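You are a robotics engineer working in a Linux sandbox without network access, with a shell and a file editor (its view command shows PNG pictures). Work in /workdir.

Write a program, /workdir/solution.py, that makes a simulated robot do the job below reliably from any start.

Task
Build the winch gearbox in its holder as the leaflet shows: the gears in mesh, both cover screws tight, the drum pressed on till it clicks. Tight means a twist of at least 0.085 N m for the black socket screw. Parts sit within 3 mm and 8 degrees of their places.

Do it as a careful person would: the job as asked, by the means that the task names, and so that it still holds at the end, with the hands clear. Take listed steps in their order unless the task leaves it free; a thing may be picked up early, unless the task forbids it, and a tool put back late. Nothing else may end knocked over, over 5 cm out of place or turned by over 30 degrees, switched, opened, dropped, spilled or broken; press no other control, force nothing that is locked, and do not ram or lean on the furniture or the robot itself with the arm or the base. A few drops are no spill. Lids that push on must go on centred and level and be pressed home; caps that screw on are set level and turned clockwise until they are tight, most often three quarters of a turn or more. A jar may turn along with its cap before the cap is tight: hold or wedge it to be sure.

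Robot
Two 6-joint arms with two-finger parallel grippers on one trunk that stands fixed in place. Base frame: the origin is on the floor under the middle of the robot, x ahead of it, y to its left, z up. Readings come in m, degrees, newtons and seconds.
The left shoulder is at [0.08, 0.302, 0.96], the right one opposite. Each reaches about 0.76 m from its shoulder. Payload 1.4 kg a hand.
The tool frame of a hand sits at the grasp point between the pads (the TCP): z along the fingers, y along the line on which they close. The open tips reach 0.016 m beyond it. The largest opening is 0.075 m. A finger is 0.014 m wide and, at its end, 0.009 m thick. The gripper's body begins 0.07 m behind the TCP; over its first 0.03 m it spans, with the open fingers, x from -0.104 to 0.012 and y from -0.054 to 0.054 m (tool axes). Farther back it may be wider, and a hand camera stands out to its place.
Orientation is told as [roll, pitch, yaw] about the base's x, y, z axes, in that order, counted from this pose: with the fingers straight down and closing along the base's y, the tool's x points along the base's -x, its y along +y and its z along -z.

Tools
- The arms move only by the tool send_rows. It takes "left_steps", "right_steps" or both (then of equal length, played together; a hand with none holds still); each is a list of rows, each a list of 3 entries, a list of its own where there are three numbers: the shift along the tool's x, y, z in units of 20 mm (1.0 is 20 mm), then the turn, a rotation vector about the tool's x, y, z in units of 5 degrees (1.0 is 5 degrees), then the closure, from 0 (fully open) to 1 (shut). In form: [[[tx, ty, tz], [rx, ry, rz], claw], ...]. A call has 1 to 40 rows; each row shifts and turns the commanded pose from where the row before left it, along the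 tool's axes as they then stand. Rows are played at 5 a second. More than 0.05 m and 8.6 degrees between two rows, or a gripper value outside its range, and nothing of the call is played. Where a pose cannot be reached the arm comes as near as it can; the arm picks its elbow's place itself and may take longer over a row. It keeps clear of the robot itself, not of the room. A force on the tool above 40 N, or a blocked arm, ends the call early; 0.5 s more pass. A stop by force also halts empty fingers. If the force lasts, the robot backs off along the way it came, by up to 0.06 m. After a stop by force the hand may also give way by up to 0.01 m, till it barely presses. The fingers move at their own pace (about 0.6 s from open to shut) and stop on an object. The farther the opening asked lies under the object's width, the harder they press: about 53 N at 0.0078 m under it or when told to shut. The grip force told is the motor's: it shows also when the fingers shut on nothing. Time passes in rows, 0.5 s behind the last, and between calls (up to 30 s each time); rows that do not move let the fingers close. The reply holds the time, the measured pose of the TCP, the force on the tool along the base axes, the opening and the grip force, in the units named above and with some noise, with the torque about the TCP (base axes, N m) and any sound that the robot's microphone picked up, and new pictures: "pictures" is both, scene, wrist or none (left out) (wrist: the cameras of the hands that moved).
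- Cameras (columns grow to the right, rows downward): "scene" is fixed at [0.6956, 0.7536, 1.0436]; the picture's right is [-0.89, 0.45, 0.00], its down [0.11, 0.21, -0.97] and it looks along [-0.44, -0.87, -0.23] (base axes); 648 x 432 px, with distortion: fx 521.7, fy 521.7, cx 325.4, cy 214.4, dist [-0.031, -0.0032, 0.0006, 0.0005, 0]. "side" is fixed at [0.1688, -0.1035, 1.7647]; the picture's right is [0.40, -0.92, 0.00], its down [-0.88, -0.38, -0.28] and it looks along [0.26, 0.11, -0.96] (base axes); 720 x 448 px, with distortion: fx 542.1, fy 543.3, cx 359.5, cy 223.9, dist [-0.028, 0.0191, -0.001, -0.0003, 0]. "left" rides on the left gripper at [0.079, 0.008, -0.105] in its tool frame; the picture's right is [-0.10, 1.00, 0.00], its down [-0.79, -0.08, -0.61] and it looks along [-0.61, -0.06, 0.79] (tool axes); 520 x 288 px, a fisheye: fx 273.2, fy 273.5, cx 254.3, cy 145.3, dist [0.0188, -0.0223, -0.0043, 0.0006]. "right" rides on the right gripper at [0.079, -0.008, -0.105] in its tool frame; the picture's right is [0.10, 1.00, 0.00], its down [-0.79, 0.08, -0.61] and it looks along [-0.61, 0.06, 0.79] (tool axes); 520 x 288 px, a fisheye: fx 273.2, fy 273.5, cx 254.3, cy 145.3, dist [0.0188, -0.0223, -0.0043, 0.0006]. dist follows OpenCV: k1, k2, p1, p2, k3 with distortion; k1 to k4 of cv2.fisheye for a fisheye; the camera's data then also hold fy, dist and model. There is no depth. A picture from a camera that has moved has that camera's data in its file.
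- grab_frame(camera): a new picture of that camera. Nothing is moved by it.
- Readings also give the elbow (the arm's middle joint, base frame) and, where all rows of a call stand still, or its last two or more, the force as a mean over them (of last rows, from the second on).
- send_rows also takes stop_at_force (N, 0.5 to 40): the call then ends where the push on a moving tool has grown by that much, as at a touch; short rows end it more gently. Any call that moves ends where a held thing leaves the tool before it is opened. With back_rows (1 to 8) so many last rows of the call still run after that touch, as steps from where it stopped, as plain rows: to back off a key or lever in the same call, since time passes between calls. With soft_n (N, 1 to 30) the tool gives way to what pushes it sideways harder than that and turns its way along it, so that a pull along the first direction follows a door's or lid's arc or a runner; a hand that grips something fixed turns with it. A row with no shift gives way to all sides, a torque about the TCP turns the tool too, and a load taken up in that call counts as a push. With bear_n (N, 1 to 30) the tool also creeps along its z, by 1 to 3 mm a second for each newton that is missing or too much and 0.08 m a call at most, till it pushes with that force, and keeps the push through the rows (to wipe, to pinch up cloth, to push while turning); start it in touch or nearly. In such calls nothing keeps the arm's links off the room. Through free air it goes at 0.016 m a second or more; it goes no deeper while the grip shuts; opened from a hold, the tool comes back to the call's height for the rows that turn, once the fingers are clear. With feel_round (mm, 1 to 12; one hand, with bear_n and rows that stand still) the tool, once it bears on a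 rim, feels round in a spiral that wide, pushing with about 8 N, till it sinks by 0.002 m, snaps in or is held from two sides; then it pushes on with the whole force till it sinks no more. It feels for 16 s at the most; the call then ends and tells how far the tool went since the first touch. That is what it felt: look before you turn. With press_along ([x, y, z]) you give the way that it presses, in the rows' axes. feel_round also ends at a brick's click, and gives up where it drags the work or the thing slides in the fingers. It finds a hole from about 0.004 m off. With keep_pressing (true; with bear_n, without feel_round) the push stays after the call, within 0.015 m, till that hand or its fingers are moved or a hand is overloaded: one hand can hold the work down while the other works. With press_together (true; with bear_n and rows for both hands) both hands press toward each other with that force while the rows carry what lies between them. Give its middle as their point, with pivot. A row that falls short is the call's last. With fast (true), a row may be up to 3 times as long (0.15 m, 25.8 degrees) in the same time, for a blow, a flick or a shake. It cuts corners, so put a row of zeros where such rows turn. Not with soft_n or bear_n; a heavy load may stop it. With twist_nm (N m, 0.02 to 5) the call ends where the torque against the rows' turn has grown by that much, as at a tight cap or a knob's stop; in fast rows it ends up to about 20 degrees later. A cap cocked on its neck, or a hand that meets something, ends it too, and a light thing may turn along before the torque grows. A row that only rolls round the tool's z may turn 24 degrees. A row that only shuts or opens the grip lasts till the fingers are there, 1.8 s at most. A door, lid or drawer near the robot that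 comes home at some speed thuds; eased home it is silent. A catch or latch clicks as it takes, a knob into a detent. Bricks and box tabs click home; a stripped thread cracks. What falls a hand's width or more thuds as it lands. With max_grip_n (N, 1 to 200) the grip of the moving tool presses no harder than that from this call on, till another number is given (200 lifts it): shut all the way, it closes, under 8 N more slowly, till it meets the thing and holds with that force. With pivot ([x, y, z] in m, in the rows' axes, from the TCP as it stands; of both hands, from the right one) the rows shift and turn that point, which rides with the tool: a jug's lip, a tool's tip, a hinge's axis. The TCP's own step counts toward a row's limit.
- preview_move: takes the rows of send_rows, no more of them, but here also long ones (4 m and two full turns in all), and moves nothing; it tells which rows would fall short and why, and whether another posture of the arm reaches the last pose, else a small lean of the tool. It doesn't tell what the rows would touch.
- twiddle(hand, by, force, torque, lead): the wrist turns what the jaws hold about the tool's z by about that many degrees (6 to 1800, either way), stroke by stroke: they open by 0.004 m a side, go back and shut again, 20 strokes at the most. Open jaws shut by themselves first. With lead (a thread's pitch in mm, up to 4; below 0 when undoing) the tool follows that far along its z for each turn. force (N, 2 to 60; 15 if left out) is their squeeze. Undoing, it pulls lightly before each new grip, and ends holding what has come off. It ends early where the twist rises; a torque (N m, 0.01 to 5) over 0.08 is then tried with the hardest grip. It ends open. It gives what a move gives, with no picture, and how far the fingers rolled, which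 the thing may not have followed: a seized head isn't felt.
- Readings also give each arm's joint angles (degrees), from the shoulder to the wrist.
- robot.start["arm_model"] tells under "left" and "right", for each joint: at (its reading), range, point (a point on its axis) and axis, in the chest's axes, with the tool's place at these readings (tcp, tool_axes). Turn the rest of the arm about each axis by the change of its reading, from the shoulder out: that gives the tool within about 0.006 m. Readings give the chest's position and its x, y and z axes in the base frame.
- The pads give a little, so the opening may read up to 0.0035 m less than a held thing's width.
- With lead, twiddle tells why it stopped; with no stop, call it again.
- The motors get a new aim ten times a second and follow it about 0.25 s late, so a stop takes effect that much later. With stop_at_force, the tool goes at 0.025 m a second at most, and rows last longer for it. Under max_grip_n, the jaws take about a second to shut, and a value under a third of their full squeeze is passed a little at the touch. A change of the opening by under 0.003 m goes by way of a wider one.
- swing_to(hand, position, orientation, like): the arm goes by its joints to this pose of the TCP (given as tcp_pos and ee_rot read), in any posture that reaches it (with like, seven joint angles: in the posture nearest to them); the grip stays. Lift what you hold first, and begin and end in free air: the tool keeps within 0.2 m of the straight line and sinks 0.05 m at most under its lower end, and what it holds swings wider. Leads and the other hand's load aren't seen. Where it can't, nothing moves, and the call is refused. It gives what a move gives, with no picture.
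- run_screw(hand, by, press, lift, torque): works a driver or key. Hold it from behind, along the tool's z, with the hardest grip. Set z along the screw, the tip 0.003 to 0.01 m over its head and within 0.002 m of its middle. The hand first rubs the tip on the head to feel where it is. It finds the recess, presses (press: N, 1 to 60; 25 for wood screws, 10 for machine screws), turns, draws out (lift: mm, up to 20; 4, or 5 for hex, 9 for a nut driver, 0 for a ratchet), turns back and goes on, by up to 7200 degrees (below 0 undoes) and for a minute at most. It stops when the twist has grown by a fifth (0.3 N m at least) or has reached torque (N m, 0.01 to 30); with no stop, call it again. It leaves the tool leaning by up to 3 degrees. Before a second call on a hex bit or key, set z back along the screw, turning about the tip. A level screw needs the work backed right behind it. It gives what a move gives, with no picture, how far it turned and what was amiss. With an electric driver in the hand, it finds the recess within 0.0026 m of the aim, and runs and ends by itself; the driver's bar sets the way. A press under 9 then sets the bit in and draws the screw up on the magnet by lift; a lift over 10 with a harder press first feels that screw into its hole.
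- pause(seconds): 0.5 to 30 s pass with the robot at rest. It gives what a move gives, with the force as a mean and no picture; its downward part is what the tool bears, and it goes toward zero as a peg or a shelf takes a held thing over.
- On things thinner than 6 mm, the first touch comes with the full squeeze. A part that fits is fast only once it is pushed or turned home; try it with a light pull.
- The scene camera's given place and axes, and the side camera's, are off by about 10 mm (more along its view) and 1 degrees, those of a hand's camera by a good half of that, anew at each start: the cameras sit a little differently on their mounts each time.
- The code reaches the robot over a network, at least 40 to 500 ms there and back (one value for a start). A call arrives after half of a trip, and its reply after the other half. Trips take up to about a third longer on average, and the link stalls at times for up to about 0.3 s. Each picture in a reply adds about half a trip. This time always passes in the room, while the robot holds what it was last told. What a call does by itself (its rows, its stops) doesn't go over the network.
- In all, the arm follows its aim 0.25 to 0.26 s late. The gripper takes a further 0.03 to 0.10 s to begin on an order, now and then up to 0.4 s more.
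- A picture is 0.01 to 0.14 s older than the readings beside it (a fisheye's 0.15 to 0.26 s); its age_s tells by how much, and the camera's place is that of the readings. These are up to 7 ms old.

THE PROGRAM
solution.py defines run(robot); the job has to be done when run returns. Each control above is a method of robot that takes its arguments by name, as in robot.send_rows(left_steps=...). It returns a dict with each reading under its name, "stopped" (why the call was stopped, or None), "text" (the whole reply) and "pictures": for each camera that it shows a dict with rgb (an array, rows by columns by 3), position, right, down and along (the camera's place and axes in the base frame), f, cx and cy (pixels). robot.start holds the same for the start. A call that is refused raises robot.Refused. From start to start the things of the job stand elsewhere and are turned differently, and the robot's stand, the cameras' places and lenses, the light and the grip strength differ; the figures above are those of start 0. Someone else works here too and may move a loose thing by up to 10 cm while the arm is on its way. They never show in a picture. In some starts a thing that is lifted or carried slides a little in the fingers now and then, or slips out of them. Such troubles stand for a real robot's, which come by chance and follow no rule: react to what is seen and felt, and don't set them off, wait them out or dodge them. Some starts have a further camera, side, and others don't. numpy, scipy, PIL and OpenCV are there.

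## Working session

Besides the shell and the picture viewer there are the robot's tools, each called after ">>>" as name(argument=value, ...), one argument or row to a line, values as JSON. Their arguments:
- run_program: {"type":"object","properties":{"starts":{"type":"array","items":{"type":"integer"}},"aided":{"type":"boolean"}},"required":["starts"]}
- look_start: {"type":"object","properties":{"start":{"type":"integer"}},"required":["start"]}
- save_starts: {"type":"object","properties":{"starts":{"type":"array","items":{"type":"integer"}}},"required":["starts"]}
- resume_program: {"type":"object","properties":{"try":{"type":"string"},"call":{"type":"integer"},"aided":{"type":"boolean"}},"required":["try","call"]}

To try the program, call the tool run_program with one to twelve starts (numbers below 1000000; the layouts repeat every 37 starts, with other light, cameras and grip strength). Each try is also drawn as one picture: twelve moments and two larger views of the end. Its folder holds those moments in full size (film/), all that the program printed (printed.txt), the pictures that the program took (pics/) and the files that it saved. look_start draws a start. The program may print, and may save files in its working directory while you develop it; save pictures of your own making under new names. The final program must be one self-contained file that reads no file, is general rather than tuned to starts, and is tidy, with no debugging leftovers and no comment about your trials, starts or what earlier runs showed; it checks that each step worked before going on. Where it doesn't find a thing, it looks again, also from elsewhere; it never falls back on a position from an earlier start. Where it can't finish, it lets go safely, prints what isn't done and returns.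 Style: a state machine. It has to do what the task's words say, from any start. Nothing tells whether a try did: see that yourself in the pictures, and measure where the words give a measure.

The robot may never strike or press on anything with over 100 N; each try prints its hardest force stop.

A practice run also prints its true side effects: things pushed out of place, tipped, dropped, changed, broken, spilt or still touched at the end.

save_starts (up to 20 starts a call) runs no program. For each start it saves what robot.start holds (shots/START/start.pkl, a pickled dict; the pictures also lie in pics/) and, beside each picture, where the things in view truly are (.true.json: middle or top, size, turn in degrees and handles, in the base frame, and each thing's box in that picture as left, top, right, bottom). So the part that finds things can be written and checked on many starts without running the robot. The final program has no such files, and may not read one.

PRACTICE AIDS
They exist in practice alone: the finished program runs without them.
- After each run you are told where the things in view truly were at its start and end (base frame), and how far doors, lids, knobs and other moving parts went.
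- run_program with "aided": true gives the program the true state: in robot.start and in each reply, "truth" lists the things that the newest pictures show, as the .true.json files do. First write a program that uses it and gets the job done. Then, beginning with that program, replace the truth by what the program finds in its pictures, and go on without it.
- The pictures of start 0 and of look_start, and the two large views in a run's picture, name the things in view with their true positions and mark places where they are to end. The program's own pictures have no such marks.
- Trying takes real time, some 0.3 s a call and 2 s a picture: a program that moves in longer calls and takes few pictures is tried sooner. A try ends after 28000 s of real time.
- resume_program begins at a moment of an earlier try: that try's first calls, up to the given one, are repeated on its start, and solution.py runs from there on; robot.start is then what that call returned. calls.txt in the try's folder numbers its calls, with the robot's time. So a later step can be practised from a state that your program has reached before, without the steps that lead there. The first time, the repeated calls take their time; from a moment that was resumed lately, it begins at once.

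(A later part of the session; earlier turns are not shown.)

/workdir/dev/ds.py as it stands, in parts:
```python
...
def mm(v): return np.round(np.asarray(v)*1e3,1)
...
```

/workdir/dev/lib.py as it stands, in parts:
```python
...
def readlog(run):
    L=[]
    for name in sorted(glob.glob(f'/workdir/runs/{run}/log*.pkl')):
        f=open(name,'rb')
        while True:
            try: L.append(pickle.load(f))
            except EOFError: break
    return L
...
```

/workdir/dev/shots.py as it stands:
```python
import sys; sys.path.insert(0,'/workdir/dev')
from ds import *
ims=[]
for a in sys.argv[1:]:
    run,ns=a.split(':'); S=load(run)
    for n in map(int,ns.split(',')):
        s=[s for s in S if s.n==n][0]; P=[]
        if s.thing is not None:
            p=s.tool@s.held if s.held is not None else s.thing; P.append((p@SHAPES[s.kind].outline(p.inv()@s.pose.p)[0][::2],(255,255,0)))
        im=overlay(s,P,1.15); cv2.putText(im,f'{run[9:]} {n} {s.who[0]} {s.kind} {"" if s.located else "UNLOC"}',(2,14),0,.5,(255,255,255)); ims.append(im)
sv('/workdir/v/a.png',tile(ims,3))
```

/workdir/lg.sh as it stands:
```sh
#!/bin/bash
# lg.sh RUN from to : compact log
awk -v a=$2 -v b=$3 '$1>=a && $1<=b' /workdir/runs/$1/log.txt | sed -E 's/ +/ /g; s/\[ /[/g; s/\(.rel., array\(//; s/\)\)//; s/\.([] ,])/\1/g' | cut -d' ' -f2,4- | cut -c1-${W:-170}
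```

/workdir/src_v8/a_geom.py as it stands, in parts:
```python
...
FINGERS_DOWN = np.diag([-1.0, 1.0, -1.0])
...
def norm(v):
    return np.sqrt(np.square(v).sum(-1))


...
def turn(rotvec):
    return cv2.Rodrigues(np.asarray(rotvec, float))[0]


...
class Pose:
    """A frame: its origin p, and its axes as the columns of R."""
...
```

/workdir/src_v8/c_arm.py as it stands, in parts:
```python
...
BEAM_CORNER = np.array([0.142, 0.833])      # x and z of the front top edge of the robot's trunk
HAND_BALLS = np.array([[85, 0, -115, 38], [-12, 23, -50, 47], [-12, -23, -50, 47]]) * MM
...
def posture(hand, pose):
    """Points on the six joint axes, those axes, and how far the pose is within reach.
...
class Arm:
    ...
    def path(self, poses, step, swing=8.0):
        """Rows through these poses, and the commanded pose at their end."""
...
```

```bash
cd /workdir; cat src/d_shapes.py src/e_relief.py
```

```text
# --------------------------------------------------------------------------
# The shapes of the parts, and fitting them to pictures
# --------------------------------------------------------------------------

CORNERS = np.array([[-1, -1], [-1, 1], [1, 1], [1, -1]])


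def ring(radius, z, count=24, centre=(0.0, 0.0)):
    """Points and tangents on a level circle."""
    a = np.arange(count) * 2 * np.pi / count
    return (at(centre, z) + radius * np.c_[np.cos(a), np.sin(a), 0 * a], np.c_[-np.sin(a), np.cos(a), 0 * a])


def line(a, b, count=8):
    """Points and tangents on a straight edge, without its ends."""
    a, b = np.array(a, float), np.array(b, float)
    return a + (b - a) * np.linspace(0.1, 0.9, count)[:, None], np.tile(unit(b - a), (count, 1))


def box(half, low, high, centre=(0.0, 0.0)):
    """The corners of an upright box."""
    return np.array([at(centre + corner * half, z) for corner in CORNERS for z in (low, high)])


def joined(edges):
    return np.concatenate([e[0] for e in edges]), np.concatenate([e[1] for e in edges])


class Round:
    """A part that is round about its upright axis, given in millimetres from its foot.

    steps are its cylinders (radius, bottom, top); teeth reach beyond those named in toothed.
    """

    def __init__(self, steps, bore=0.0, toothed=()):
        self.steps = np.array(steps, float) * MM
        self.bore = bore * MM
        self.outer = self.steps.copy()
        self.outer[list(toothed), 0] += 1.5 * MM
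        self.smooth = np.delete(self.steps, list(toothed), 0)
        self.height = self.steps[-1, 2]
        self.radius = self.outer[:, 0].max()

    def outline(self, eye):
        """The edges seen from eye, all in the part's own frame."""
        edges = [ring(self.bore, self.height)] if self.bore else []
        for r, low, high in self.smooth:
            edges += [ring(r, z, 24 if r < 0.012 else 48) for z in (low, high)]
            for side in (-1, 1):
                a = np.arctan2(eye[1], eye[0]) + side * np.arccos(r / max(r, norm(eye[:2])))
                flank = r * np.array([np.cos(a), np.sin(a)])
                edges.append(line(at(flank, low), at(flank, high), 1 + int((high - low) / (1.2 * MM))))
        points, tangents = joined(edges)
        d = eye - points + 1e-9
        seen = np.ones(len(points), bool)
        for r, low, high in self.steps:
            t0, t1 = np.sort([(z - points[:, 2]) / d[:, 2] for z in (low + 0.05 * MM, high - 0.05 * MM)], 0)
            t0 = np.maximum(t0, 0)
            t = np.clip(-(points * d)[:, :2].sum(1) / (norm(d[:, :2]) ** 2 + 1e-12), t0, t1)
            seen &= (t1 <= t0) | (norm((points + t[:, None] * d)[:, :2]) > r - 0.05 * MM)
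        return points[seen], tangents[seen]

    def solids(self):
        """Points on each of its cylinders."""
        return [np.r_[ring(r, low)[0], ring(r, high)[0]] for r, low, high in self.outer]

    def skin(self):
        return np.concatenate(self.solids() + [np.zeros((1, 3))])


# The case, in a frame on the table under its middle; its length runs along y.
CASE_HALF = np.array([27, 66]) * MM
FLOOR, POST_TOP = 16 * MM, 42 * MM
POST_HALF, POST_SPAN = 14 * MM, np.array([51, 65]) * MM
IN, MID, OUT = 38 * MM, 8 * MM, -22 * MM
SHAFT_TOPS = {IN: 50.5 * MM, MID: 50.5 * MM, OUT: 65.5 * MM}
SCREW_HOLES = (58 * MM, -58 * MM)
CASE_SOLIDS = [box(CASE_HALF, 4 * MM, FLOOR)] + [
    box((POST_HALF, np.ptp(POST_SPAN) / 2), FLOOR, POST_TOP, (0, s * POST_SPAN.mean())) for s in (-1, 1)]
HOLDER = [box(np.array(half) * MM, 0, top * MM, np.array(centre) * side * MM) for side in (-1, 1)
          for half, top, centre in (((3, 72), 12, (29, 0)), ((32, 3), 12, (0, 69)), ((32, 7), 6, (0, 78)))]
HOLDER_HALF = np.array([37, 87]) * MM

# The block with the shafts and the key, and the cover's rest, in frames of the same kind.
BLOCK_HALF, BLOCK_TOP, HOLE_FLOOR = np.array([26, 104]) * MM, 24 * MM, 8 * MM
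BLOCK_HOLES, KEY_HOLE = np.array([85, 51, 17, -17, -51]) * MM, -85 * MM
BLOCK = box(BLOCK_HALF, 0, BLOCK_TOP)
KEY_STEM = box((5 * MM, 5 * MM), 0, 80 * MM, (0, KEY_HOLE))
KEY_HANDLE = box((34 * MM, 8 * MM), 78 * MM, 94 * MM, (0, KEY_HOLE))
REST_TOP = 10 * MM
REST_BARS = [box((32 * MM, 5 * MM), 0, REST_TOP, (0, y)) for y in (-43 * MM, 43 * MM)]

# The robot's own trunk, in the base frame.
TRUNK = box((0.073, 0.46), TABLE, 0.868, (0.073, 0))


def trunk_mask(shot):
    front, _, top = TRUNK.max(0)
    rows, columns = shot.hidden.shape
    pixels = np.dstack(np.meshgrid(np.arange(2, columns, 4), np.arange(2, rows, 4)))
    ahead = shot.on_level(pixels, min(top, shot.pose.p[2] - MM))[..., 0]
    return cv2.resize(ahead, (columns, rows)) < front + 0.016


class Cover:
    """The clear plate, in a frame under its middle with the case's axes."""
    height = 6 * MM
    radius = norm(CASE_HALF)

    def outline(self, eye):
        edges = [ring(3.3 * MM, self.height, 12, (0, y)) for y in (IN, MID, OUT) + SCREW_HOLES]
        for a, b in zip(CORNERS * CASE_HALF, np.roll(CORNERS, 1, 0) * CASE_HALF):
            facing = (eye[:2] - a) @ (a + b) > 0
            edges.append(line(at(a, self.height * (not facing)), at(b, self.height * (not facing)),
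                              int(norm(a - b) / (2.5 * MM))))
        return joined(edges)

    def solids(self):
        return [box(CASE_HALF, 0, self.height)]

    def skin(self):
        return np.array([at(CASE_HALF * (x, y), 0) for x in np.linspace(-1, 1, 5) for y in np.linspace(-1, 1, 11)])


SHAPES = {
    'bush': Round([(5.7, 0, 8), (8.4, 8, 13.5)], bore=3.1),
    'short shaft': Round([(3, 0, 43)]),
    'long shaft': Round([(3, 0, 58)]),
    'spacer': Round([(5.5, 0, 9)], bore=3.2),
    'orange gear': Round([(22.5, 0, 9), (7.5, 9, 18)], bore=3.1, toothed=(0, 1)),
    'pinion': Round([(7.5, 0, 9), (5.4, 9, 18)], bore=3.0, toothed=(0,)),
    'blue gear': Round([(22.5, 0, 9)], bore=3.1, toothed=(0,)),
    'cover': Cover(),
    'screw': Round([(2.8, 0, 10), (4.8, 10, 16)]),
    'drum': Round([(15, 0, 2), (8.5, 2, 20), (15, 20, 22)]),
}
SHAFTS = ('short shaft', 'long shaft')
REVERSIBLE = SHAFTS + ('spacer',)

# The angles from upright at which each part can come to rest on a level face.
LEANS = {kind: (0,) for kind in SHAPES} | {
    'bush': (0, 71, 180), 'short shaft': (90,), 'long shaft': (90,), 'spacer': (0, 90),
    'pinion': (0, 90, 180), 'screw': (0, 75, 180), 'drum': (0, 90)}
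TIPPING = {'bush': 25, 'screw': 10}         # beyond this lean, the top-heavy ones may fall over


def case_outline(eye):
    w = CASE_HALF[0]
    edges = [ring(6 * MM, FLOOR, centre=(0, y)) for y in (IN, MID, OUT)]
    edges += [ring(2.75 * MM, POST_TOP, 16, (0, y)) for y in SCREW_HOLES]
    for s in (-1, 1):
        edges.append(line([s * w, -0.05, FLOOR], [s * w, 0.05, FLOOR], 30))
        for y in POST_SPAN * s:
            edges.append(line([-POST_HALF, y, POST_TOP], [POST_HALF, y, POST_TOP], 12))
        for x in (-POST_HALF, POST_HALF):
            edges.append(line([x, s * POST_SPAN[0], POST_TOP], [x, s * POST_SPAN[1], POST_TOP]))
    return joined(edges)


def block_outline(eye):
    corners = [at(corner * BLOCK_HALF, BLOCK_TOP) for corner in CORNERS]
    edges = [line(a, b, int(norm(a - b) / (4 * MM))) for a, b in zip(corners, np.roll(corners, 1, 0))]
    return joined(edges + [ring(3.3 * MM, BLOCK_TOP, 12, (0, y)) for y in BLOCK_HOLES])


def above(shape, level):
    """The outline of a shape without what lies under a level of its own frame."""
    def outline(eye):
        points, tangents = shape.outline(eye)
        return points[points[:, 2] >= level], tangents[points[:, 2] >= level]
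    return outline


def freedom(turns=(0, 0, 0), shifts=(0, 0, 0), axes=np.eye(3)):
    """Covariance of a pose that may be off by these degrees and millimetres along the axes."""
    B = np.kron(np.eye(2), axes)
    return B @ np.diag(np.square(np.r_[np.radians(turns), np.array(shifts) * MM] + 1e-6)) @ B.T


def align(shot, outline, pose, covariance, search=0):
    """The pose that lays an outline on the picture's edges, and the share of it found there.

    With search, the best of the shifts up to that many sigmas is taken as the start.
    """
    def edges_at(pose):
        points, tangents = outline(pose.inv() @ shot.pose.p)
        points = pose @ points
        uv, normals = shot.across(points, tangents @ pose.R.T)
        seen = shot.shows(uv)
        points, uv, normals = points[seen], uv[seen], normals[seen]
        slope = np.array([((shot.project(points + d * 1e-5) - uv) * normals).sum(1) for d in np.eye(3)]).T / 1e-5
        return uv, normals, np.c_[cross(points - pose.p, slope), slope]

    prior, stiffness = pose, np.linalg.inv(covariance)
    uv, normals, J = edges_at(pose)
    if len(uv) < 12:
        return pose, 0.0
    if search:
        pose = pose.shifted(best_shift(shot, pose, outline, covariance[3:, 3:] * search ** 2))
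    for reach in (3, 2, 1.5, 1.5):
        uv, normals, J = edges_at(pose)
        if len(uv) < 12:
            return pose, 0.0
        offset, contrast = shot.edges(uv, normals, reach)
        weight = 4 * np.clip(contrast / 12, 0, 1) ** 2 / (1 + (offset * 3 / reach) ** 2) ** 2
        H = (J.T * weight) @ J + stiffness
        pose = pose.nudged(np.linalg.solve(H, J.T @ (weight * offset) - stiffness @ pose.minus(prior)))
    return pose, float(np.mean((abs(offset) < 0.7) * np.clip(contrast / 10, 0, 1)))


def best_shift(shot, pose, outline, spread):
    """The shift within the ellipsoid spread at which the outline meets the most contrast."""
    points, tangents = outline(pose.inv() @ shot.pose.p)
    points = pose @ points
    normals = shot.across(points, tangents @ pose.R.T)[1]
    sizes, axes = np.linalg.eigh(spread)
    pixel = norm(pose.p - shot.pose.p) / shot.focal[0]
    counts = np.minimum(np.ceil(np.sqrt(sizes[1:]) / pixel / 1.2), 14).astype(int)
    grid = np.stack(np.meshgrid(*(np.linspace(-1, 1, 2 * n + 1) for n in counts)), -1).reshape(-1, 2)
    grid = grid[norm(grid) <= 1]
    shifts = (grid * np.sqrt(sizes[1:])) @ axes[:, 1:].T
    uv = shot.project(points + shifts[:, None])
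    contrast = norm(sample(shot.rgb, uv + normals) - sample(shot.rgb, uv - normals))
    merit = (np.sqrt(np.minimum(contrast, 60)) * shot.shows(uv)).mean(1)
    return shifts[np.argmax(merit * (1 - 0.1 * norm(grid) ** 2))]
# --------------------------------------------------------------------------
# Room for the gripper
# --------------------------------------------------------------------------

# What each finger touches with: boxes of (lower end, upper end, front, thickness), tool frame.
FINGER_BOXES = np.array([[15.8, 4.3, -6.5, 9.3], [4.3, -11.2, -33, 10.3], [-11.2, -13.4, -33, 16],
                         [-13.4, -33, -54, 18.3], [-33, -47, -83, 24], [-47, -70, -104, 27]]) * MM
HEEL = np.array([7.5, 0, 15.8]) * MM        # the fingertips' corner toward the camera
TOE = np.array([-6.5, 0, 15.8]) * MM        # and the one away from it
BODY_BOXES = np.array([[[-104, -54, -100], [12, 54, -70]], [[-80, -36, -200], [-8, 36, -100]],
                       [[0, -14, -135], [80, 14, -112]], [[68, -24, -142], [95, 24, -100]],
                       [[95, -24, -142], [110, 24, -112]]]) * MM


def box_skin(low, high, step):
    """Points on the faces of a box."""
    counts = np.ceil((np.array(high) - low) / step).astype(int) + 1
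    index = np.indices(counts).reshape(3, -1).T
    index = index[((index == 0) | (index == counts - 1)).any(1)]
    return low + index * (np.array(high) - low) / (counts - 1)


@functools.lru_cache(maxsize=None)
def gripper_skin(width):
    """Points on the gripper at this opening."""
    half = width / 2
    finger = [box_skin([front, half, top], [HEEL[0], half + thick, end], 4 * MM if end > -0.02 else 7 * MM)
              for end, top, front, thick in FINGER_BOXES]
    finger = np.concatenate(finger)
    return np.concatenate([finger, finger * [1, -1, 1]] + [box_skin(*b, 9 * MM) for b in BODY_BOXES])


@functools.lru_cache(maxsize=None)
def headroom(width):
    """The room that each point of gripper_skin is to keep under it."""
    return np.interp(-gripper_skin(width)[:, 2], np.array([-5, -4, 30, 70]) * MM, np.array([0, 1.5, 3, 8]) * MM)


def tips_at(point, R):
    """The tool's pose with the fingertips' lowest corner level with point, and their pads over it."""
    tilt = Pose(point, R).tilt
    corner, ahead = (HEEL, 1) if tilt > -1 else (TOE, -1)
    return Pose(point + cross(UP, R[:, 1]) * ahead * np.interp(abs(tilt), (0, 20, 45), (6.5, 4, 0.5)) * MM - R @ corner, R)


class Relief:
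    """The height of everything on the table, in cells of a millimetre."""
    CORNER, SIZE = np.array([0.0, -0.55]), (900, 1150)
    MARGINS = (1, 2, 3, 5, 8, 12)

    def __init__(self, ground, solids):
        """ground is a coarser map of heights in millimetres; solids are sets of points."""
        heights = cv2.resize(ground, self.SIZE[::-1], interpolation=cv2.INTER_NEAREST)
        layer = np.zeros_like(heights)
        for points in sorted(solids, key=lambda points: points[:, 2].max()):
            cells = np.rint((points[:, :2] - self.CORNER)[:, ::-1] / MM * 8).astype(np.int32)
            cv2.fillConvexPoly(layer, cv2.convexHull(cells), round((points[:, 2].max() - TABLE) / MM), shift=3)
        self.layers = {m: cv2.dilate(np.maximum(heights, layer), disc(m)) for m in self.MARGINS}
        self.caution = 1.0          # the share of the gripper's headroom that is kept

    def daring(self):
        relief = copy.copy(self)
        relief.caution = 0.15
        return relief

    def under(self, points, margin):
        cells = np.rint((points[..., :2] - self.CORNER) / MM).astype(int)
        rows, columns = (np.clip(cells[..., k], 0, self.SIZE[k] - 1) for k in (0, 1))
        return TABLE + self.layers[margin][rows, columns] * MM

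    def room(self, pose, *widths):
        """Millimetres that the gripper has to its sides at this pose, at each opening; 0 if none."""
        points = pose @ np.concatenate([gripper_skin(w) for w in widths])
        points[:, 2] -= self.caution * np.concatenate([headroom(w) for w in widths])
        room = 0
        for margin in self.MARGINS:
            if (points[:, 2] < self.under(points, margin)).any():
                break
            room = margin
        return room

    def lift(self, points):
        """How far the points have to rise to pass over everything."""
        return (self.under(points, self.MARGINS[-1]) - points[..., 2]).max()

    def seen(self, eye, points):
        """The share of the points to which the eye has a clear line."""
        way = np.arange(6, 135, 3)[:, None, None] * MM
        lines = points + unit(eye - points) * way
        return np.mean((lines[..., 2] > self.under(lines, 1) - MM).all(0))
```

```bash
cd /workdir; (python3 dev/replay.py 039_start38 2>&1 | tail -2) & (python3 dev/replay.py 039_start65 2>&1 | tail -2); wait; python3 dev/shots.py 039_start38:347,349,351,382,384,390 039_start65:72,74,76
```

```text
not done: fit the drum
039_start65 205 783 784
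not done: fit the drum
039_start38 124 519 520
```

View /workdir/v/a.png

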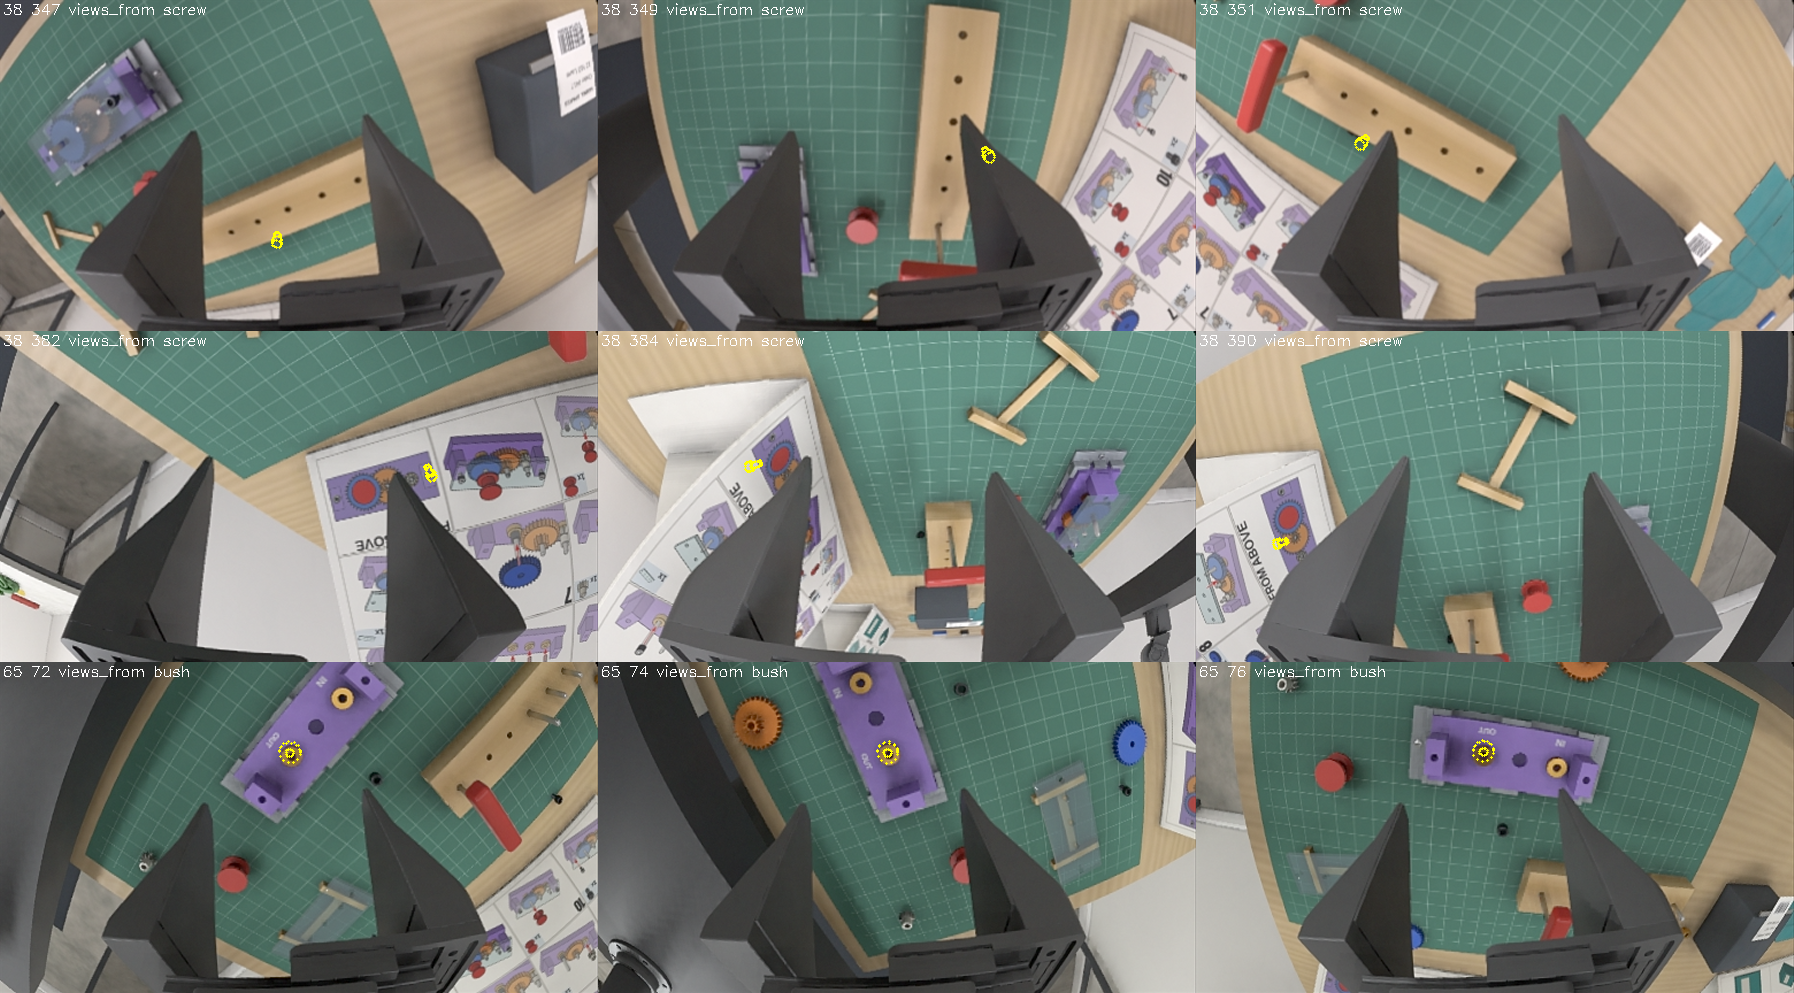

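```bash
cd /workdir; W=200 ./lg.sh 039_start72 452 500 | grep -v "go_toward" | cut -c1-200; grep -n "case \[" runs/039_start72/log.txt | cut -c1-600 | head -2; cat dev/t_plan.py; cat dev/ds.py
```

```text
452 look check_screw [0.7 0.6 -1.2] 
452 see_case [280.2 60.3 740 ] d [-0 0 0 0 -0.3 -0 ] share 0.52 
452 check_screw [279.9 2.3 777.4] d [0.3 0.1 -0 0.1 -0.1 -0.6] share 0.80 ([0.28, -0.008, 0.786], 0, -65.0)
452 == choose drum
452 plan drum [184.2 148.9 740 ] left (24, -21, 0) 44.00 goal [393 91 740] -96 ASIDE 0.47 BLIND tilt -21
452 == examine drum
454 look views_from [-0.8 -0.9 -0.1] 
456 look views_from [-0.2 -0.2 0.1] 
456 see_thing [184.1 149 740 ] d [0 0 0 -0.7 0 -0 ] share 0.71 ([0.184, 0.139, 0.751], 0, 67.0)
456 likeness 0.97
456 see_thing [184.1 148.9 740 ] d [0 0 0 0 -0.1 -0 ] share 0.60 ([0.184, 0.139, 0.751], 0, 67.0)
456 likeness 0.98
456 found drum [184.1 148.9 751 ] 0 0 ([0.184, 0.139, 0.751], 0, 67.0) choose
456 == choose drum
456 plan drum [184.1 148.9 740 ] left (24, -21, 0) 44.00 goal [393 91 740] -96 ASIDE 0.47 BLIND tilt -21
456 == approach drum
457 == choose drum
457 plan drum [184.1 148.9 740 ] left (42, -20, 10) 44.00 goal [393 91 740] -93 ASIDE 1.67 tilt -20
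457 == approach drum
458 == choose drum
458 plan drum [184.1 148.9 740 ] left (-132, 50, -10) 44.00 goal [353 -29 740] -117 ASIDE 0.10 tilt 50
458 == approach drum
459 == choose drum
459 !! TROUBLE no way was found to take the drum
459 == recover drum
459 == survey drum
488 case [280.2 60.3 740 ] -0.37 block [391 258.8 740 ] drum [184 149 740]
488 == choose drum
488 plan drum [184.3 148.9 740 ] left (24, -21, 0) 44.00 goal [385 67 740] -96 ASIDE 0.48 BLIND tilt -21
488 == examine drum
491 look views_from [-0.6 -0.6 -0.1] 
493 look views_from [-0.2 -0 -0.3] 
493 see_thing [184.1 149.1 740 ] d [0 0 0 -0.3 -0.1 -0 ] share 0.70 ([0.184, 0.139, 0.751], 0, 67.0)
493 likeness 0.96
493 see_thing [184.1 148.9 740 ] d [0 0 0 -0 -0.3 -0 ] share 0.58 ([0.184, 0.139, 0.751], 0, 67.0)
493 likeness 0.97
493 found drum [184.1 148.9 751 ] 0 0 ([0.184, 0.139, 0.751], 0, 67.0) choose
493 == choose drum
493 plan drum [184.1 148.9 740 ] left (24, -21, 0) 44.00 goal [385 67 740] -96 ASIDE 0.47 BLIND tilt -21
493 == approach drum
494 == choose drum
494 plan drum [184.1 148.9 740 ] left (42, -20, 10) 44.00 goal [385 67 740] -93 ASIDE 1.69 tilt -20
494 == approach drum
495 == choose drum
495 plan drum [184.1 148.9 740 ] left (-132, 50, -10) 44.00 goal [385 67 740] 48 ASIDE 0.12 tilt 50
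495 == approach drum
496 == choose drum
496 !! TROUBLE no way was found to take the drum
496 == recover drum
496 == survey drum
21:  35  102.7    case [280.2  60.2 740. ] -0.03 block [391.  258.7 740. ] cover [ 343 -144  750] long shaft [396 275 748] short shaft [415 340 748] short shaft [406 308 748] drum [184 149 740] blue gear [ 204 -114  740] orange gear [399  14 740] pinion [273 237 740] bush [285 197 740] screw [ 261 -121  740] bush [246 385 740] spacer [485 320 740] bush [206 -34 740] screw [216 -22 740]
41:  47  155.5       see_case [280.1  60.1 740. ] d [-0.  -0.  -0.  -0.2 -0.1 -0. ] share 0.71  
exec(open('/workdir/dev/truthbench.py').read())
import time
for s in map(int,sys.argv[1:]):
    B,T=full_bench(s); A=fake_arms(s); t0=time.time(); o=''
    for step in [q for q in LEAFLET if q.work=='fit']:
        for _ in range(2):
            th=B.of_kind(step.kind); p=best(plan_fitting(A,B,t,step) for t in th) or best(plan_staging(A,B,t,step) for t in th)
            if not p: o+=f' NONE({step.kind} {np.round(th[0].pose.p[:2],2)})'; B.loose.remove(th[0]); B.fitted.append(Thing(step.kind,B.case@Pose([0,step.place,step.seat]))); break
            if p.step:
                o+=f' {step.kind[:2]}{p.arm.hand[0].upper()}{p.angles[1]}'+'n'*int(p.opening-GRIPS[step.kind].width<.01); B.loose.remove(p.thing); B.fitted.append(Thing(step.kind,p.goal)); break
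            o+=f' [{p.arm.hand[0].upper()}{p.angles}]'; p.thing.pose=p.goal
    print(s,np.round(B.case.p[:2],2),f'{time.time()-t0:.0f}s',o,flush=True)
from lib import *
NAMES={'bush':'bush','short shaft':'short steel','long shaft':'long steel','spacer':'spacer','orange gear':'orange','pinion':'pinion','blue gear':'blue','cover':'gearbox cover','screw':'socket screw','drum':'drum','case':'gearbox case'}
def load(*runs):
    out=[]
    for run in runs:
        D=pickle.load(open(f'/workdir/v/ds_{run}.pkl','rb')); S=[]
        for d in D['shots']:
            s=Shot.__new__(Shot); s.__dict__=dict(d); s.rgb=d['rgb'].astype(np.float32); s.hidden=np.unpackbits(d['hidden']).reshape(288,520)>0; s.mat_colour=np.array([62.,104,92]); s.run=run
            for k in ('pose','tool','thing','held','case'): setattr(s,k,d[k] and Pose(*d[k]))
            s.step=d['step'] and Step(*(('fit',)+tuple(d['step']))[-5:]); S.append(s)
        c0=[np.array(t['centre'])-s.case.p for s in S for t in s.truth or [] if 'gearbox case' in t['name'] and s.case]
        shift=at(np.mean(c0[:12],0),0)
        for s in S: s.shift=shift
        out+=S
    return out
def true_of(s,kind,near):
    c=[t for t in s.truth or [] if NAMES[kind] in t['name']]
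    if not c: return None
    t=min(c,key=lambda t:norm(np.array(t['centre'])-s.shift-near))
    return np.array(t['centre'])-s.shift-UP*(SHAPES[kind].height/2), t['tilt']
def mm(v): return np.round(np.asarray(v)*1e3,1)
def load_bench(name):
    D=pickle.load(open(f'/workdir/v/bench_{name}.pkl','rb')); B=Bench(); Q=lambda p: p and Pose(*p)
    B.loose,B.fitted=([Thing(k,Q(p)) for k,p in D[n]] for n in ('loose','fitted'))
    B.case,B.block,B.rest=Q(D['case']),Q(D['block']),Q(D['rest']); B.ground,B.mat,B.bare=D['ground'],D['mat'],D['bare']
    class F: start=D['start']
    A=[]
    for h,m,t in D['arms']:
        a=Arm(F,h); a.mount=Q(m); a.correction.terms=t; A.append(a)
    S=[]
    for d in D['shots']:
        s=Shot.__new__(Shot); s.__dict__=dict(d); s.rgb=d['rgb'].astype(np.float32); s.hidden=np.unpackbits(d['hidden']).reshape(288,520)>0
        s.pose,s.tool=Q(d['pose']),Q(d['tool']); S.append(s)
    return B,A,S
```

```bash
cd /workdir; cat > /tmp/p.py <<'E'
import sys; sys.path.insert(0,'/workdir/dev')
from ds import *
log=readlog('039_start72')
for n in (457,458,459):
    name,k,o=log[n]; print(n,name,len(k['left_steps'])); print(o['text'][:1500]); print()
E
python3 /tmp/p.py; cat dev/truthbench.py | head -60
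```

```text
457 preview_move 31
left hand would fall short: row 24, 25, 26, 27, 28, 29, 30, 31 (row 24: the arm would meet the robot's body; short by 0.015 m and 0.0 degrees; another posture of the arm reaches the last pose)

458 preview_move 23
left hand would fall short: row 23 (row 23: the arm would meet the robot's body; short by 0.101 m and 0.0 degrees; no clear posture reaches the last pose from here)

459 preview_move 22
left hand would fall short: row 22 (row 22: the arm would meet the robot's body; short by 0.098 m and 0.0 degrees; no clear posture reaches the last pose from here)

exec(open('/workdir/dev/survey.py').read())
WANT=[s.kind for s in LEAFLET]
def truth_bench(s):
    T=layout(s); B=Bench(); B.mat[:]=True
    for t in T:
        n=t['name']; c=np.array(t['centre']); k=KINDS.get(n)
        if 'case' in n: B.case=Pose(at(c,TABLE),spin(t['yaw']+90))
        elif 'parts block' in n: B.block=Pose(at(c,TABLE),spin(t['yaw']+90))
        elif 'gearbox cover' in n: B.rest=Pose(at(c,TABLE),spin(t['yaw']+90)); B.loose.append(Thing('cover',B.rest.shifted(UP*REST_TOP)))
        elif k: B.loose.append(Thing(k,Pose(at(c,TABLE+HOLE_FLOOR if 'shaft' in k else .756 if c[2]>.76 else TABLE))))
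        elif 'feeder' in n and 'size' in t:
            m=(abs((CELLS-at(c,0))@spin(t['yaw']))[...,:2]<np.array(t['size'][:2])/2+.015).all(-1); B.ground[m]=80
    return B,T
def fake_arms(s):
    r=Fake(); r.start=pickle.load(open(f'/workdir/shots/{s}/start.pkl','rb')); A=[Arm(r,h) for h in HANDS]
    for a in A: a.mount=a.nominal
    return A
def full_bench(s):
    B,T=truth_bench(s)
    if B.case is None:
        p=pickle.load(open(f'/workdir/shots/{s}/start.pkl','rb'))['pictures']['scene']; r,g,b=p['rgb'].astype(float).transpose(2,0,1)
        m=grown(grown((b>1.45*g)&(r>1.1*g)&(b>1.15*r),-1),1); _,_,st,c=cv2.connectedComponentsWithStats(np.uint8(m)); best_=None
        for k in np.argsort(-st[1:,4])+1:
            d=np.array(p['along'])+np.array(p['right'])*(c[k][0]-p['cx'])/p['f']+np.array(p['down'])*(c[k][1]-p['cy'])/p['f']; q=p['position']+d*(.762-p['position'][2])/d[2]
            if .25<q[0]<.52 and abs(q[1])<.16: break
        B.case=Pose(at(q,TABLE))
    sh=sorted(B.of_kind('short shaft'),key=lambda t:norm(t.pose.p-B.of_kind('long shaft')[0].pose.p)); u=unit(sh[1].pose.p-B.of_kind('long shaft')[0].pose.p)
    B.block=Pose(at(sh[1].pose.p-u*.085,TABLE),spin(np.degrees(np.arctan2(-u[0],u[1]))))
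    d=CELLS-B.case.p; B.mat=(d[...,0]>-.11)&(d[...,0]<.25)&(abs(d[...,1])<.25)
    return B,T
```

```bash
cd /workdir; cat > /tmp/p.py <<'E'
import sys; sys.path.insert(0,'/workdir/dev')
from ds import *
log=readlog('039_start72')
def reading(o,h):
    ax,ay,az=(turn(v) for v in np.diag(np.radians(o[h+'_ee_rot']))); return Pose(o[h+'_tcp_pos'],az@ay@ax@FINGERS_DOWN)
p0=reading(log[456][2],'left')
for n in (457,458,459):
    name,k,o=log[n]; p=p0; print(n)
    for i,(t,r,c) in enumerate(k['left_steps'],1):
        p=p@Pose(np.array(t)*.02,turn(np.radians(np.array(r)*5)))
        beam = norm(np.maximum((p @ HAND_BALLS[:, :3])[:, ::2] - BEAM_CORNER, 0)) - HAND_BALLS[:, 3]
        if i>len(k['left_steps'])-10: print(' ',i,mm(p.p),round(p.yaw),round(p.tilt),round(p.roll),mm(posture('left',p)[2]),mm(beam), 'wrist',mm(posture('left',p)[0][3]),mm(posture('left',p)[0][2]))
E
python3 /tmp/p.py; ls ex
```

```text
457
  22 [185.  139.3 896.5] 25 -23 0 48.5 [165.1  74.4  85.1] wrist [ 297.9  174.6 1103.6] [ 101.2  278.3 1222.7]
  23 [184.9 139.3 878.5] 25 -23 0 57.4 [147.1  59.2  71.3] wrist [ 297.9  174.7 1085.6] [ 109.9  273.7 1221.5]
  24 [184.9 139.3 860.4] 25 -23 0 45.0 [129.1  45.   58.7] wrist [ 297.9  174.7 1067.5] [ 119.9  268.4 1219.7]
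  25 [184.9 139.4 845.5] 25 -23 0 34.5 [114.3  34.5  49.7] wrist [ 297.9  174.7 1052.6] [ 129.   263.6 1217.5]
  26 [184.8 139.4 834.1] 25 -23 0 27.4 [102.9  27.4  43.8] wrist [ 297.8  174.7 1041.2] [ 136.6  259.7 1215.5]
  27 [184.8 139.4 825.3] 25 -23 0 22.8 [94.1 22.8 40.1] wrist [ 297.8  174.7 1032.4] [ 142.6  256.5 1213.6]
  28 [184.8 139.4 818.5] 25 -23 0 19.7 [87.4 19.7 37.7] wrist [ 297.8  174.7 1025.6] [ 147.5  253.9 1211.9]
  29 [186.1 140.5 813.3] 25 -23 0 19.1 [82.4 19.1 37.5] wrist [ 299.3  175.9 1020.4] [ 152.1  252.3 1210.4]
  30 [186.1 140.6 809.3] 25 -23 0 17.9 [78.4 17.9 36.5] wrist [ 299.3  175.9 1016.3] [ 155.1  250.7 1209.2]
  31 [185.9 140.7 769.5] 25 -23 0 15.3 [39.1 15.3 34.5] wrist [299.2 176.  976.5] [ 186.   234.7 1194.1]
458
  14 [202.6 140.2 882.2] 15 -17 8 43.8 [146.   79.1  82.7] wrist [ 313.7  133.  1097.6] [ 128.   255.2 1216.7]
  15 [198.5 139.6 887.8] 22 -18 8 41.8 [152.7  79.5  85.4] wrist [ 312.9  143.3 1100.7] [ 123.3  260.8 1218.3]
  16 [194.4 139.  893.4] 29 -20 9 40.4 [159.3  80.2  87.8] wrist [ 310.5  154.4 1103.7] [ 117.   266.9 1220. ]
  17 [190.3 138.4 898.9] 36 -21 10 39.4 [166.   81.2  89.9] wrist [ 306.3  166.2 1106.7] [ 109.   273.4 1221.6]
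  18 [186.2 137.8 904.4] 42 -22 11 38.9 [172.6  82.6  91.7] wrist [ 300.2  178.4 1109.8] [  99.1  280.2 1222.9]
  19 [186.2 137.8 904.4] 42 -22 11 38.9 [172.6  82.6  91.7] wrist [ 300.2  178.4 1109.8] [  99.1  280.2 1222.9]
  20 [186.2 137.8 898.6] 42 -22 11 41.7 [166.8  77.4  87.2] wrist [ 300.2  178.4 1104. ] [ 101.7  278.9 1222.6]
  21 [187.6 139.  893.4] 42 -22 11 44.0 [162.   73.5  84.2] wrist [ 301.8  179.7 1098.8] [ 104.9  277.6 1222.3]
  22 [187.6 139.  889.4] 42 -22 11 46.0 [158.   70.   81.3] wrist [ 301.8  179.7 1094.8] [ 106.8  276.7 1222. ]
  23 [187.2 139.2 769.4] 42 -22 11 10.3 [43.2 10.3 40.8] wrist [301.6 179.8 974.7] [ 188.8  235.9 1193.2]
459
  13 [225.1 142.9 891.5] -97 23 -6 60.0 [130.  107.5  82.6] wrist [ 238.2  170.5 1134.3] [  46.7  309.7 1221.5]
  14 [217.7 142.3 892.1] -104 29 -7 65.9 [126.1 103.2  80.4] wrist [ 242.6  181.2 1131.5] [  45.1  309.7 1221.3]
  15 [210.3 141.9 892.9] -111 35 -8 63.5 [123.3  99.   78.5] wrist [ 252.9  188.4 1127. ] [  50.8  305.4 1222.2]
  16 [203.  141.5 893.8] -117 41 -9 52.5 [121.3  95.   76.9] wrist [ 268.4  191.7 1120.1] [  64.3  297.8 1223.6]
  17 [195.9 141.1 894.8] -124 46 -10 31.9 [119.8  90.9  75.3] wrist [ 287.8  191.4 1109.7] [  84.8  288.2 1223.9]
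  18 [269.8 124.  893. ] -131 52 -11 0.2 [193.1 149.1 125. ] wrist [ 392.8  171.8 1091. ] [ 180.7  253.5 1200.3]
  19 [269.8 124.  893. ] -131 52 -11 0.2 [193.1 149.1 125. ] wrist [ 392.8  171.8 1091. ] [ 180.7  253.5 1200.3]
  20 [190.3 142.  889.8] -131 52 -11 7.1 [117.1  83.2  69.1] wrist [ 310.7  188.7 1089.3] [ 114.1  276.  1221.1]
  21 [190.3 142.  885.8] -131 52 -11 7.1 [115.6  80.4  65.7] wrist [ 310.7  188.7 1085.3] [ 116.2  275.  1220.7]
  22 [189.9 142.2 769. ] -131 52 -11 7.1 [104.2  44.6  10.4] wrist [310.4 188.8 968.4] [ 198.5  238.5 1188.9]
common.py
common2.py
common3.py
common4.py
e1.py
e10.py
e11.py
e12.py
e13.py
e14.py
e15.py
e16.py
e17.py
e18.py
e19.py
e2.py
e20.py
e21.py
e22.py
e23.py
e3.py
e4.py
e5.py
e6.py
e7.py
e8.py
e9.py
none.py
```

```bash
cd /workdir; grep -ln preview_move ex/*.py; ls runs | grep 026; cat dev/harness.py; cat ex/e15.py | head -60
```

```text
ex/e17.py
ex/e21.py
ex/e7.py
026_start35


# ---- dev only ----
import pickle, sys, io, time, traceback
np.set_printoptions(precision=4, suppress=True, linewidth=200)
_G = globals()
class Rec:
    def __init__(s, robot):
        s.r = robot; s.log = [('start', {}, robot.start)]; s.Refused = robot.Refused; s.start = robot.start
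        s.base = 0; s.f = open('log.pkl', 'wb'); pickle.dump(s.log[0], s.f); s.n = 0; s.t = 0; s.truth = {}
    def __getattr__(s, n):
        def f(**k):
            try:
                o = getattr(s.r, n)(**k)
            finally:
                s.n += 1
            pickle.dump((n, k, o), s.f); s.f.flush()
            if s.f.tell() > 33e6: s.f = open(f'log{s.n:05d}.pkl', 'wb')
            s.t = o.get('t', s.t)
            if o.get('truth'): s.truth = o['truth']
            if o.get('stopped') and 'changed by' not in o['stopped']: L('   STOP', o['stopped'][:120])
            return o
        return f
_logf = open('log.txt', 'w'); REC = None
def L(*a):
    print(f'{REC.base+REC.n:4d} {REC.t:6.1f}', *[f'{v:.2f}' if isinstance(v, (float, np.floating)) else v for v in a], file=_logf, flush=True)
def mm(v): return np.round(np.asarray(v) * 1e3, 1)
def dm(v): return np.round(np.asarray(v) * ([57.3] * 3 + [1e3] * 3), 1)
class _P(pickle.Pickler):
    def persistent_id(s, o):
        if o is REC: return 'robot'
        if isinstance(o, type) and _G.get(o.__name__) is o: return 'c:' + o.__name__
        if callable(o) and _G.get(getattr(o, '__name__', '')) is o: return 'c:' + o.__name__
        for k, v in SHAPES.items():
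            if o is v: return 's:' + k
    def reducer_override(s, o):
        if not isinstance(o, type) and _G.get(type(o).__name__) is type(o) and not isinstance(o, BaseException):
            return object.__new__, (type(o),), o.__dict__
        return NotImplemented
class _U(pickle.Unpickler):
    def persistent_load(s, k):
        return REC if k == 'robot' else _G[k[2:]] if k[0] == 'c' else SHAPES[k[2:]]
def checkpoint(state, note=''):
    n = REC.base + REC.n
    with open(f'state_{n}.pkl', 'wb') as f: _P(f).dump(state)
    L('== checkpoint', note)
def restore(run, n):
    REC.base = n
    return _U(open(f'/workdir/runs/{run}/state_{n}.pkl', 'rb')).load()
_npic = [0]
def show(s, pts=(), name='', zoom=2, box=None):
    im = np.clip((s.rgb / 255) ** 0.75 * 255, 0, 255)
    x0, y0, x1, y1 = [int(v) for v in (box if box is not None else (0, 0, 520, 288))]
    im = cv2.warpAffine(im, np.array([[zoom, 0, -x0 * zoom], [0, zoom, -y0 * zoom]], float), (int((x1 - x0) * zoom), int((y1 - y0) * zoom)), flags=cv2.INTER_CUBIC)
    im = np.ascontiguousarray(np.clip(im, 0, 255).astype(np.uint8))
    for P, col in zip(pts, [(255, 255, 0), (255, 0, 255), (0, 255, 255)] * 9):
        for q in (s.project(P).reshape(-1, 2) - [x0, y0]) * zoom: cv2.circle(im, (int(round(q[0])), int(round(q[1]))), 1 if zoom > 2.5 else 0, col, -1)
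    cv2.putText(im, f'{REC.base+REC.n} {name}', (2, 12), 0, .45, (255, 255, 255))
    cv2.imwrite(f'my_{REC.base+REC.n:04d}_{_npic[0]}.png', im[..., ::-1]); _npic[0] += 1
def drawn(s, outline, pose): return pose @ outline(pose.inv() @ s.pose.p)[0]
def zoomed(s, items, name='', half=55):
    pts = [drawn(s, o, p) for o, p in items]; c = s.project(pts[0].mean(0))
    show(s, pts, name, 165 / half, (c[0] - half, c[1] - half, c[0] + half, c[1] + half))
def run(robot):
    global REC
    REC = Rec(robot)
    try:
        dev_main(REC)
    except Exception:
        L(traceback.format_exc()); print(traceback.format_exc()[-600:])
def dev_main(robot):
    S = restore('023_start0', 240); a, held, E, R = S['held']; kind = 'pinion'; seat = 761.5
    P = lambda z, d=0: S['case'] @ np.array([0, IN + d * MM, z * MM - TABLE])
    st = lambda n: L('  ', n, mm((a.pose @ held).p - P(seat)), a.force.round(1), tr(kind, S, P(seat)), tr('orange', S, P(seat)))
    a.shift(UP * .003)
    for d in (0, 1.2):
        poise(a, held, Pose(P(seat + 11, d), R)); L('offset', d)
        for k in range(-6, 6):
            G = lambda z: Pose(P(seat + z, d), spin(3 * k) @ R)
            route(a, held, [G(11.5), G(11), G(9.5), G(8), G(6.5), G(6.5)]); st(3 * k)
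    for d, z in ((0, 7), (1.2, 7), (0, 5.5)):
        route(a, held, [Pose(P(seat + 11.5, d), spin(-15) @ R)]); poise(a, held, Pose(P(seat + 11, d), spin(-15) @ R)); L('twist', d, z)
        for k in range(-3, 6): route(a, held, [Pose(P(seat + z, d), spin(5 * k - j) @ R) for j in (2.5, 0)]); st(5 * k)
        a.shift(UP * .005)
```

```bash
cd /workdir; cat src/a_geom.py | sed -n 1,118p
```

```text
"""Builds the winch gearbox in its holder, in the order of the leaflet.

The hand cameras find their own place from the grid of the cutting mat, and
that corrects the arms' readings. Each part is found by its colour, measured
by its edges, carried on a path that is checked against a model of the table
top, put in by sight and touch, and looked at again before the next step.
Lengths are in metres, angles in degrees unless a name says otherwise.
"""
import collections
import copy
import functools
import itertools

import cv2
import numpy as np

MM = 0.001
TABLE = 0.740                       # height of the table top
MAT = TABLE + 0.5 * MM              # height of the cutting mat's face
GRID = 0.020                        # pitch of the lines on the mat
UP = np.array([0.0, 0.0, 1.0])
FINGERS_DOWN = np.diag([-1.0, 1.0, -1.0])
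NEXT, LAST = np.array([1, 2, 0]), np.array([2, 0, 1])
HANDS = ('left', 'right')
SIDE = {'left': 1.0, 'right': -1.0}


class Trouble(Exception):
    """A step did not go as it should; the text says what was seen or felt."""


# --------------------------------------------------------------------------
# Poses
# --------------------------------------------------------------------------

def norm(v):
    return np.sqrt(np.square(v).sum(-1))


def unit(v):
    return v / (norm(v)[..., None] + 1e-12)


def cross(a, b):
    return a.take(NEXT, -1) * b.take(LAST, -1) - a.take(LAST, -1) * b.take(NEXT, -1)


def turn(rotvec):
    return cv2.Rodrigues(np.asarray(rotvec, float))[0]


def rotvec(R):
    return cv2.Rodrigues(R)[0].ravel()


def angle_between(A, B):
    return np.degrees(np.arccos(np.clip((np.trace(A.T @ B) - 1) / 2, -1, 1)))


def wrap(angle, period=360.0):
    return (angle + period / 2) % period - period / 2


def spin(yaw):
    return turn(UP * np.radians(yaw))


def attitude(yaw, tilt, roll=0.0):
    """Tool axes: the fingers lean by tilt toward the heading yaw, and by roll to its left."""
    return spin(yaw) @ turn([np.radians(roll), 0, 0]) @ turn([0, -np.radians(tilt), 0]) @ FINGERS_DOWN


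def at(xy, z):
    return np.array([xy[0], xy[1], z], float)


class Pose:
    """A frame: its origin p, and its axes as the columns of R."""

    def __init__(self, p, R=None):
        self.p = np.array(p, float)
        self.R = np.eye(3) if R is None else np.array(R, float)

    def __matmul__(self, other):
        if isinstance(other, Pose):
            return Pose(self.p + self.R @ other.p, self.R @ other.R)
        return np.asarray(other) @ self.R.T + self.p

    def inv(self):
        return Pose(-self.R.T @ self.p, self.R.T)

    def shifted(self, shift):
        return Pose(self.p + shift, self.R)

    def nudged(self, step):
        """Turned about its origin by step[:3] (radians) and shifted by step[3:]."""
        return Pose(self.p + step[3:], turn(step[:3]) @ self.R)

    def minus(self, other):
        return np.concatenate([rotvec(self.R @ other.R.T), self.p - other.p])

    def toward(self, other, share):
        return self.nudged(other.minus(self) * share)

    @property
    def yaw(self):
        """Heading of a tool frame, told by its closing axis."""
        return np.degrees(np.arctan2(-self.R[0, 1], self.R[1, 1]))

    @property
    def tilt(self):
        return np.degrees(np.arctan2(-self.R[2, 0], -self.R[2, 2]))

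    @property
    def roll(self):
        return np.degrees(np.arcsin(self.R[2, 1]))
```

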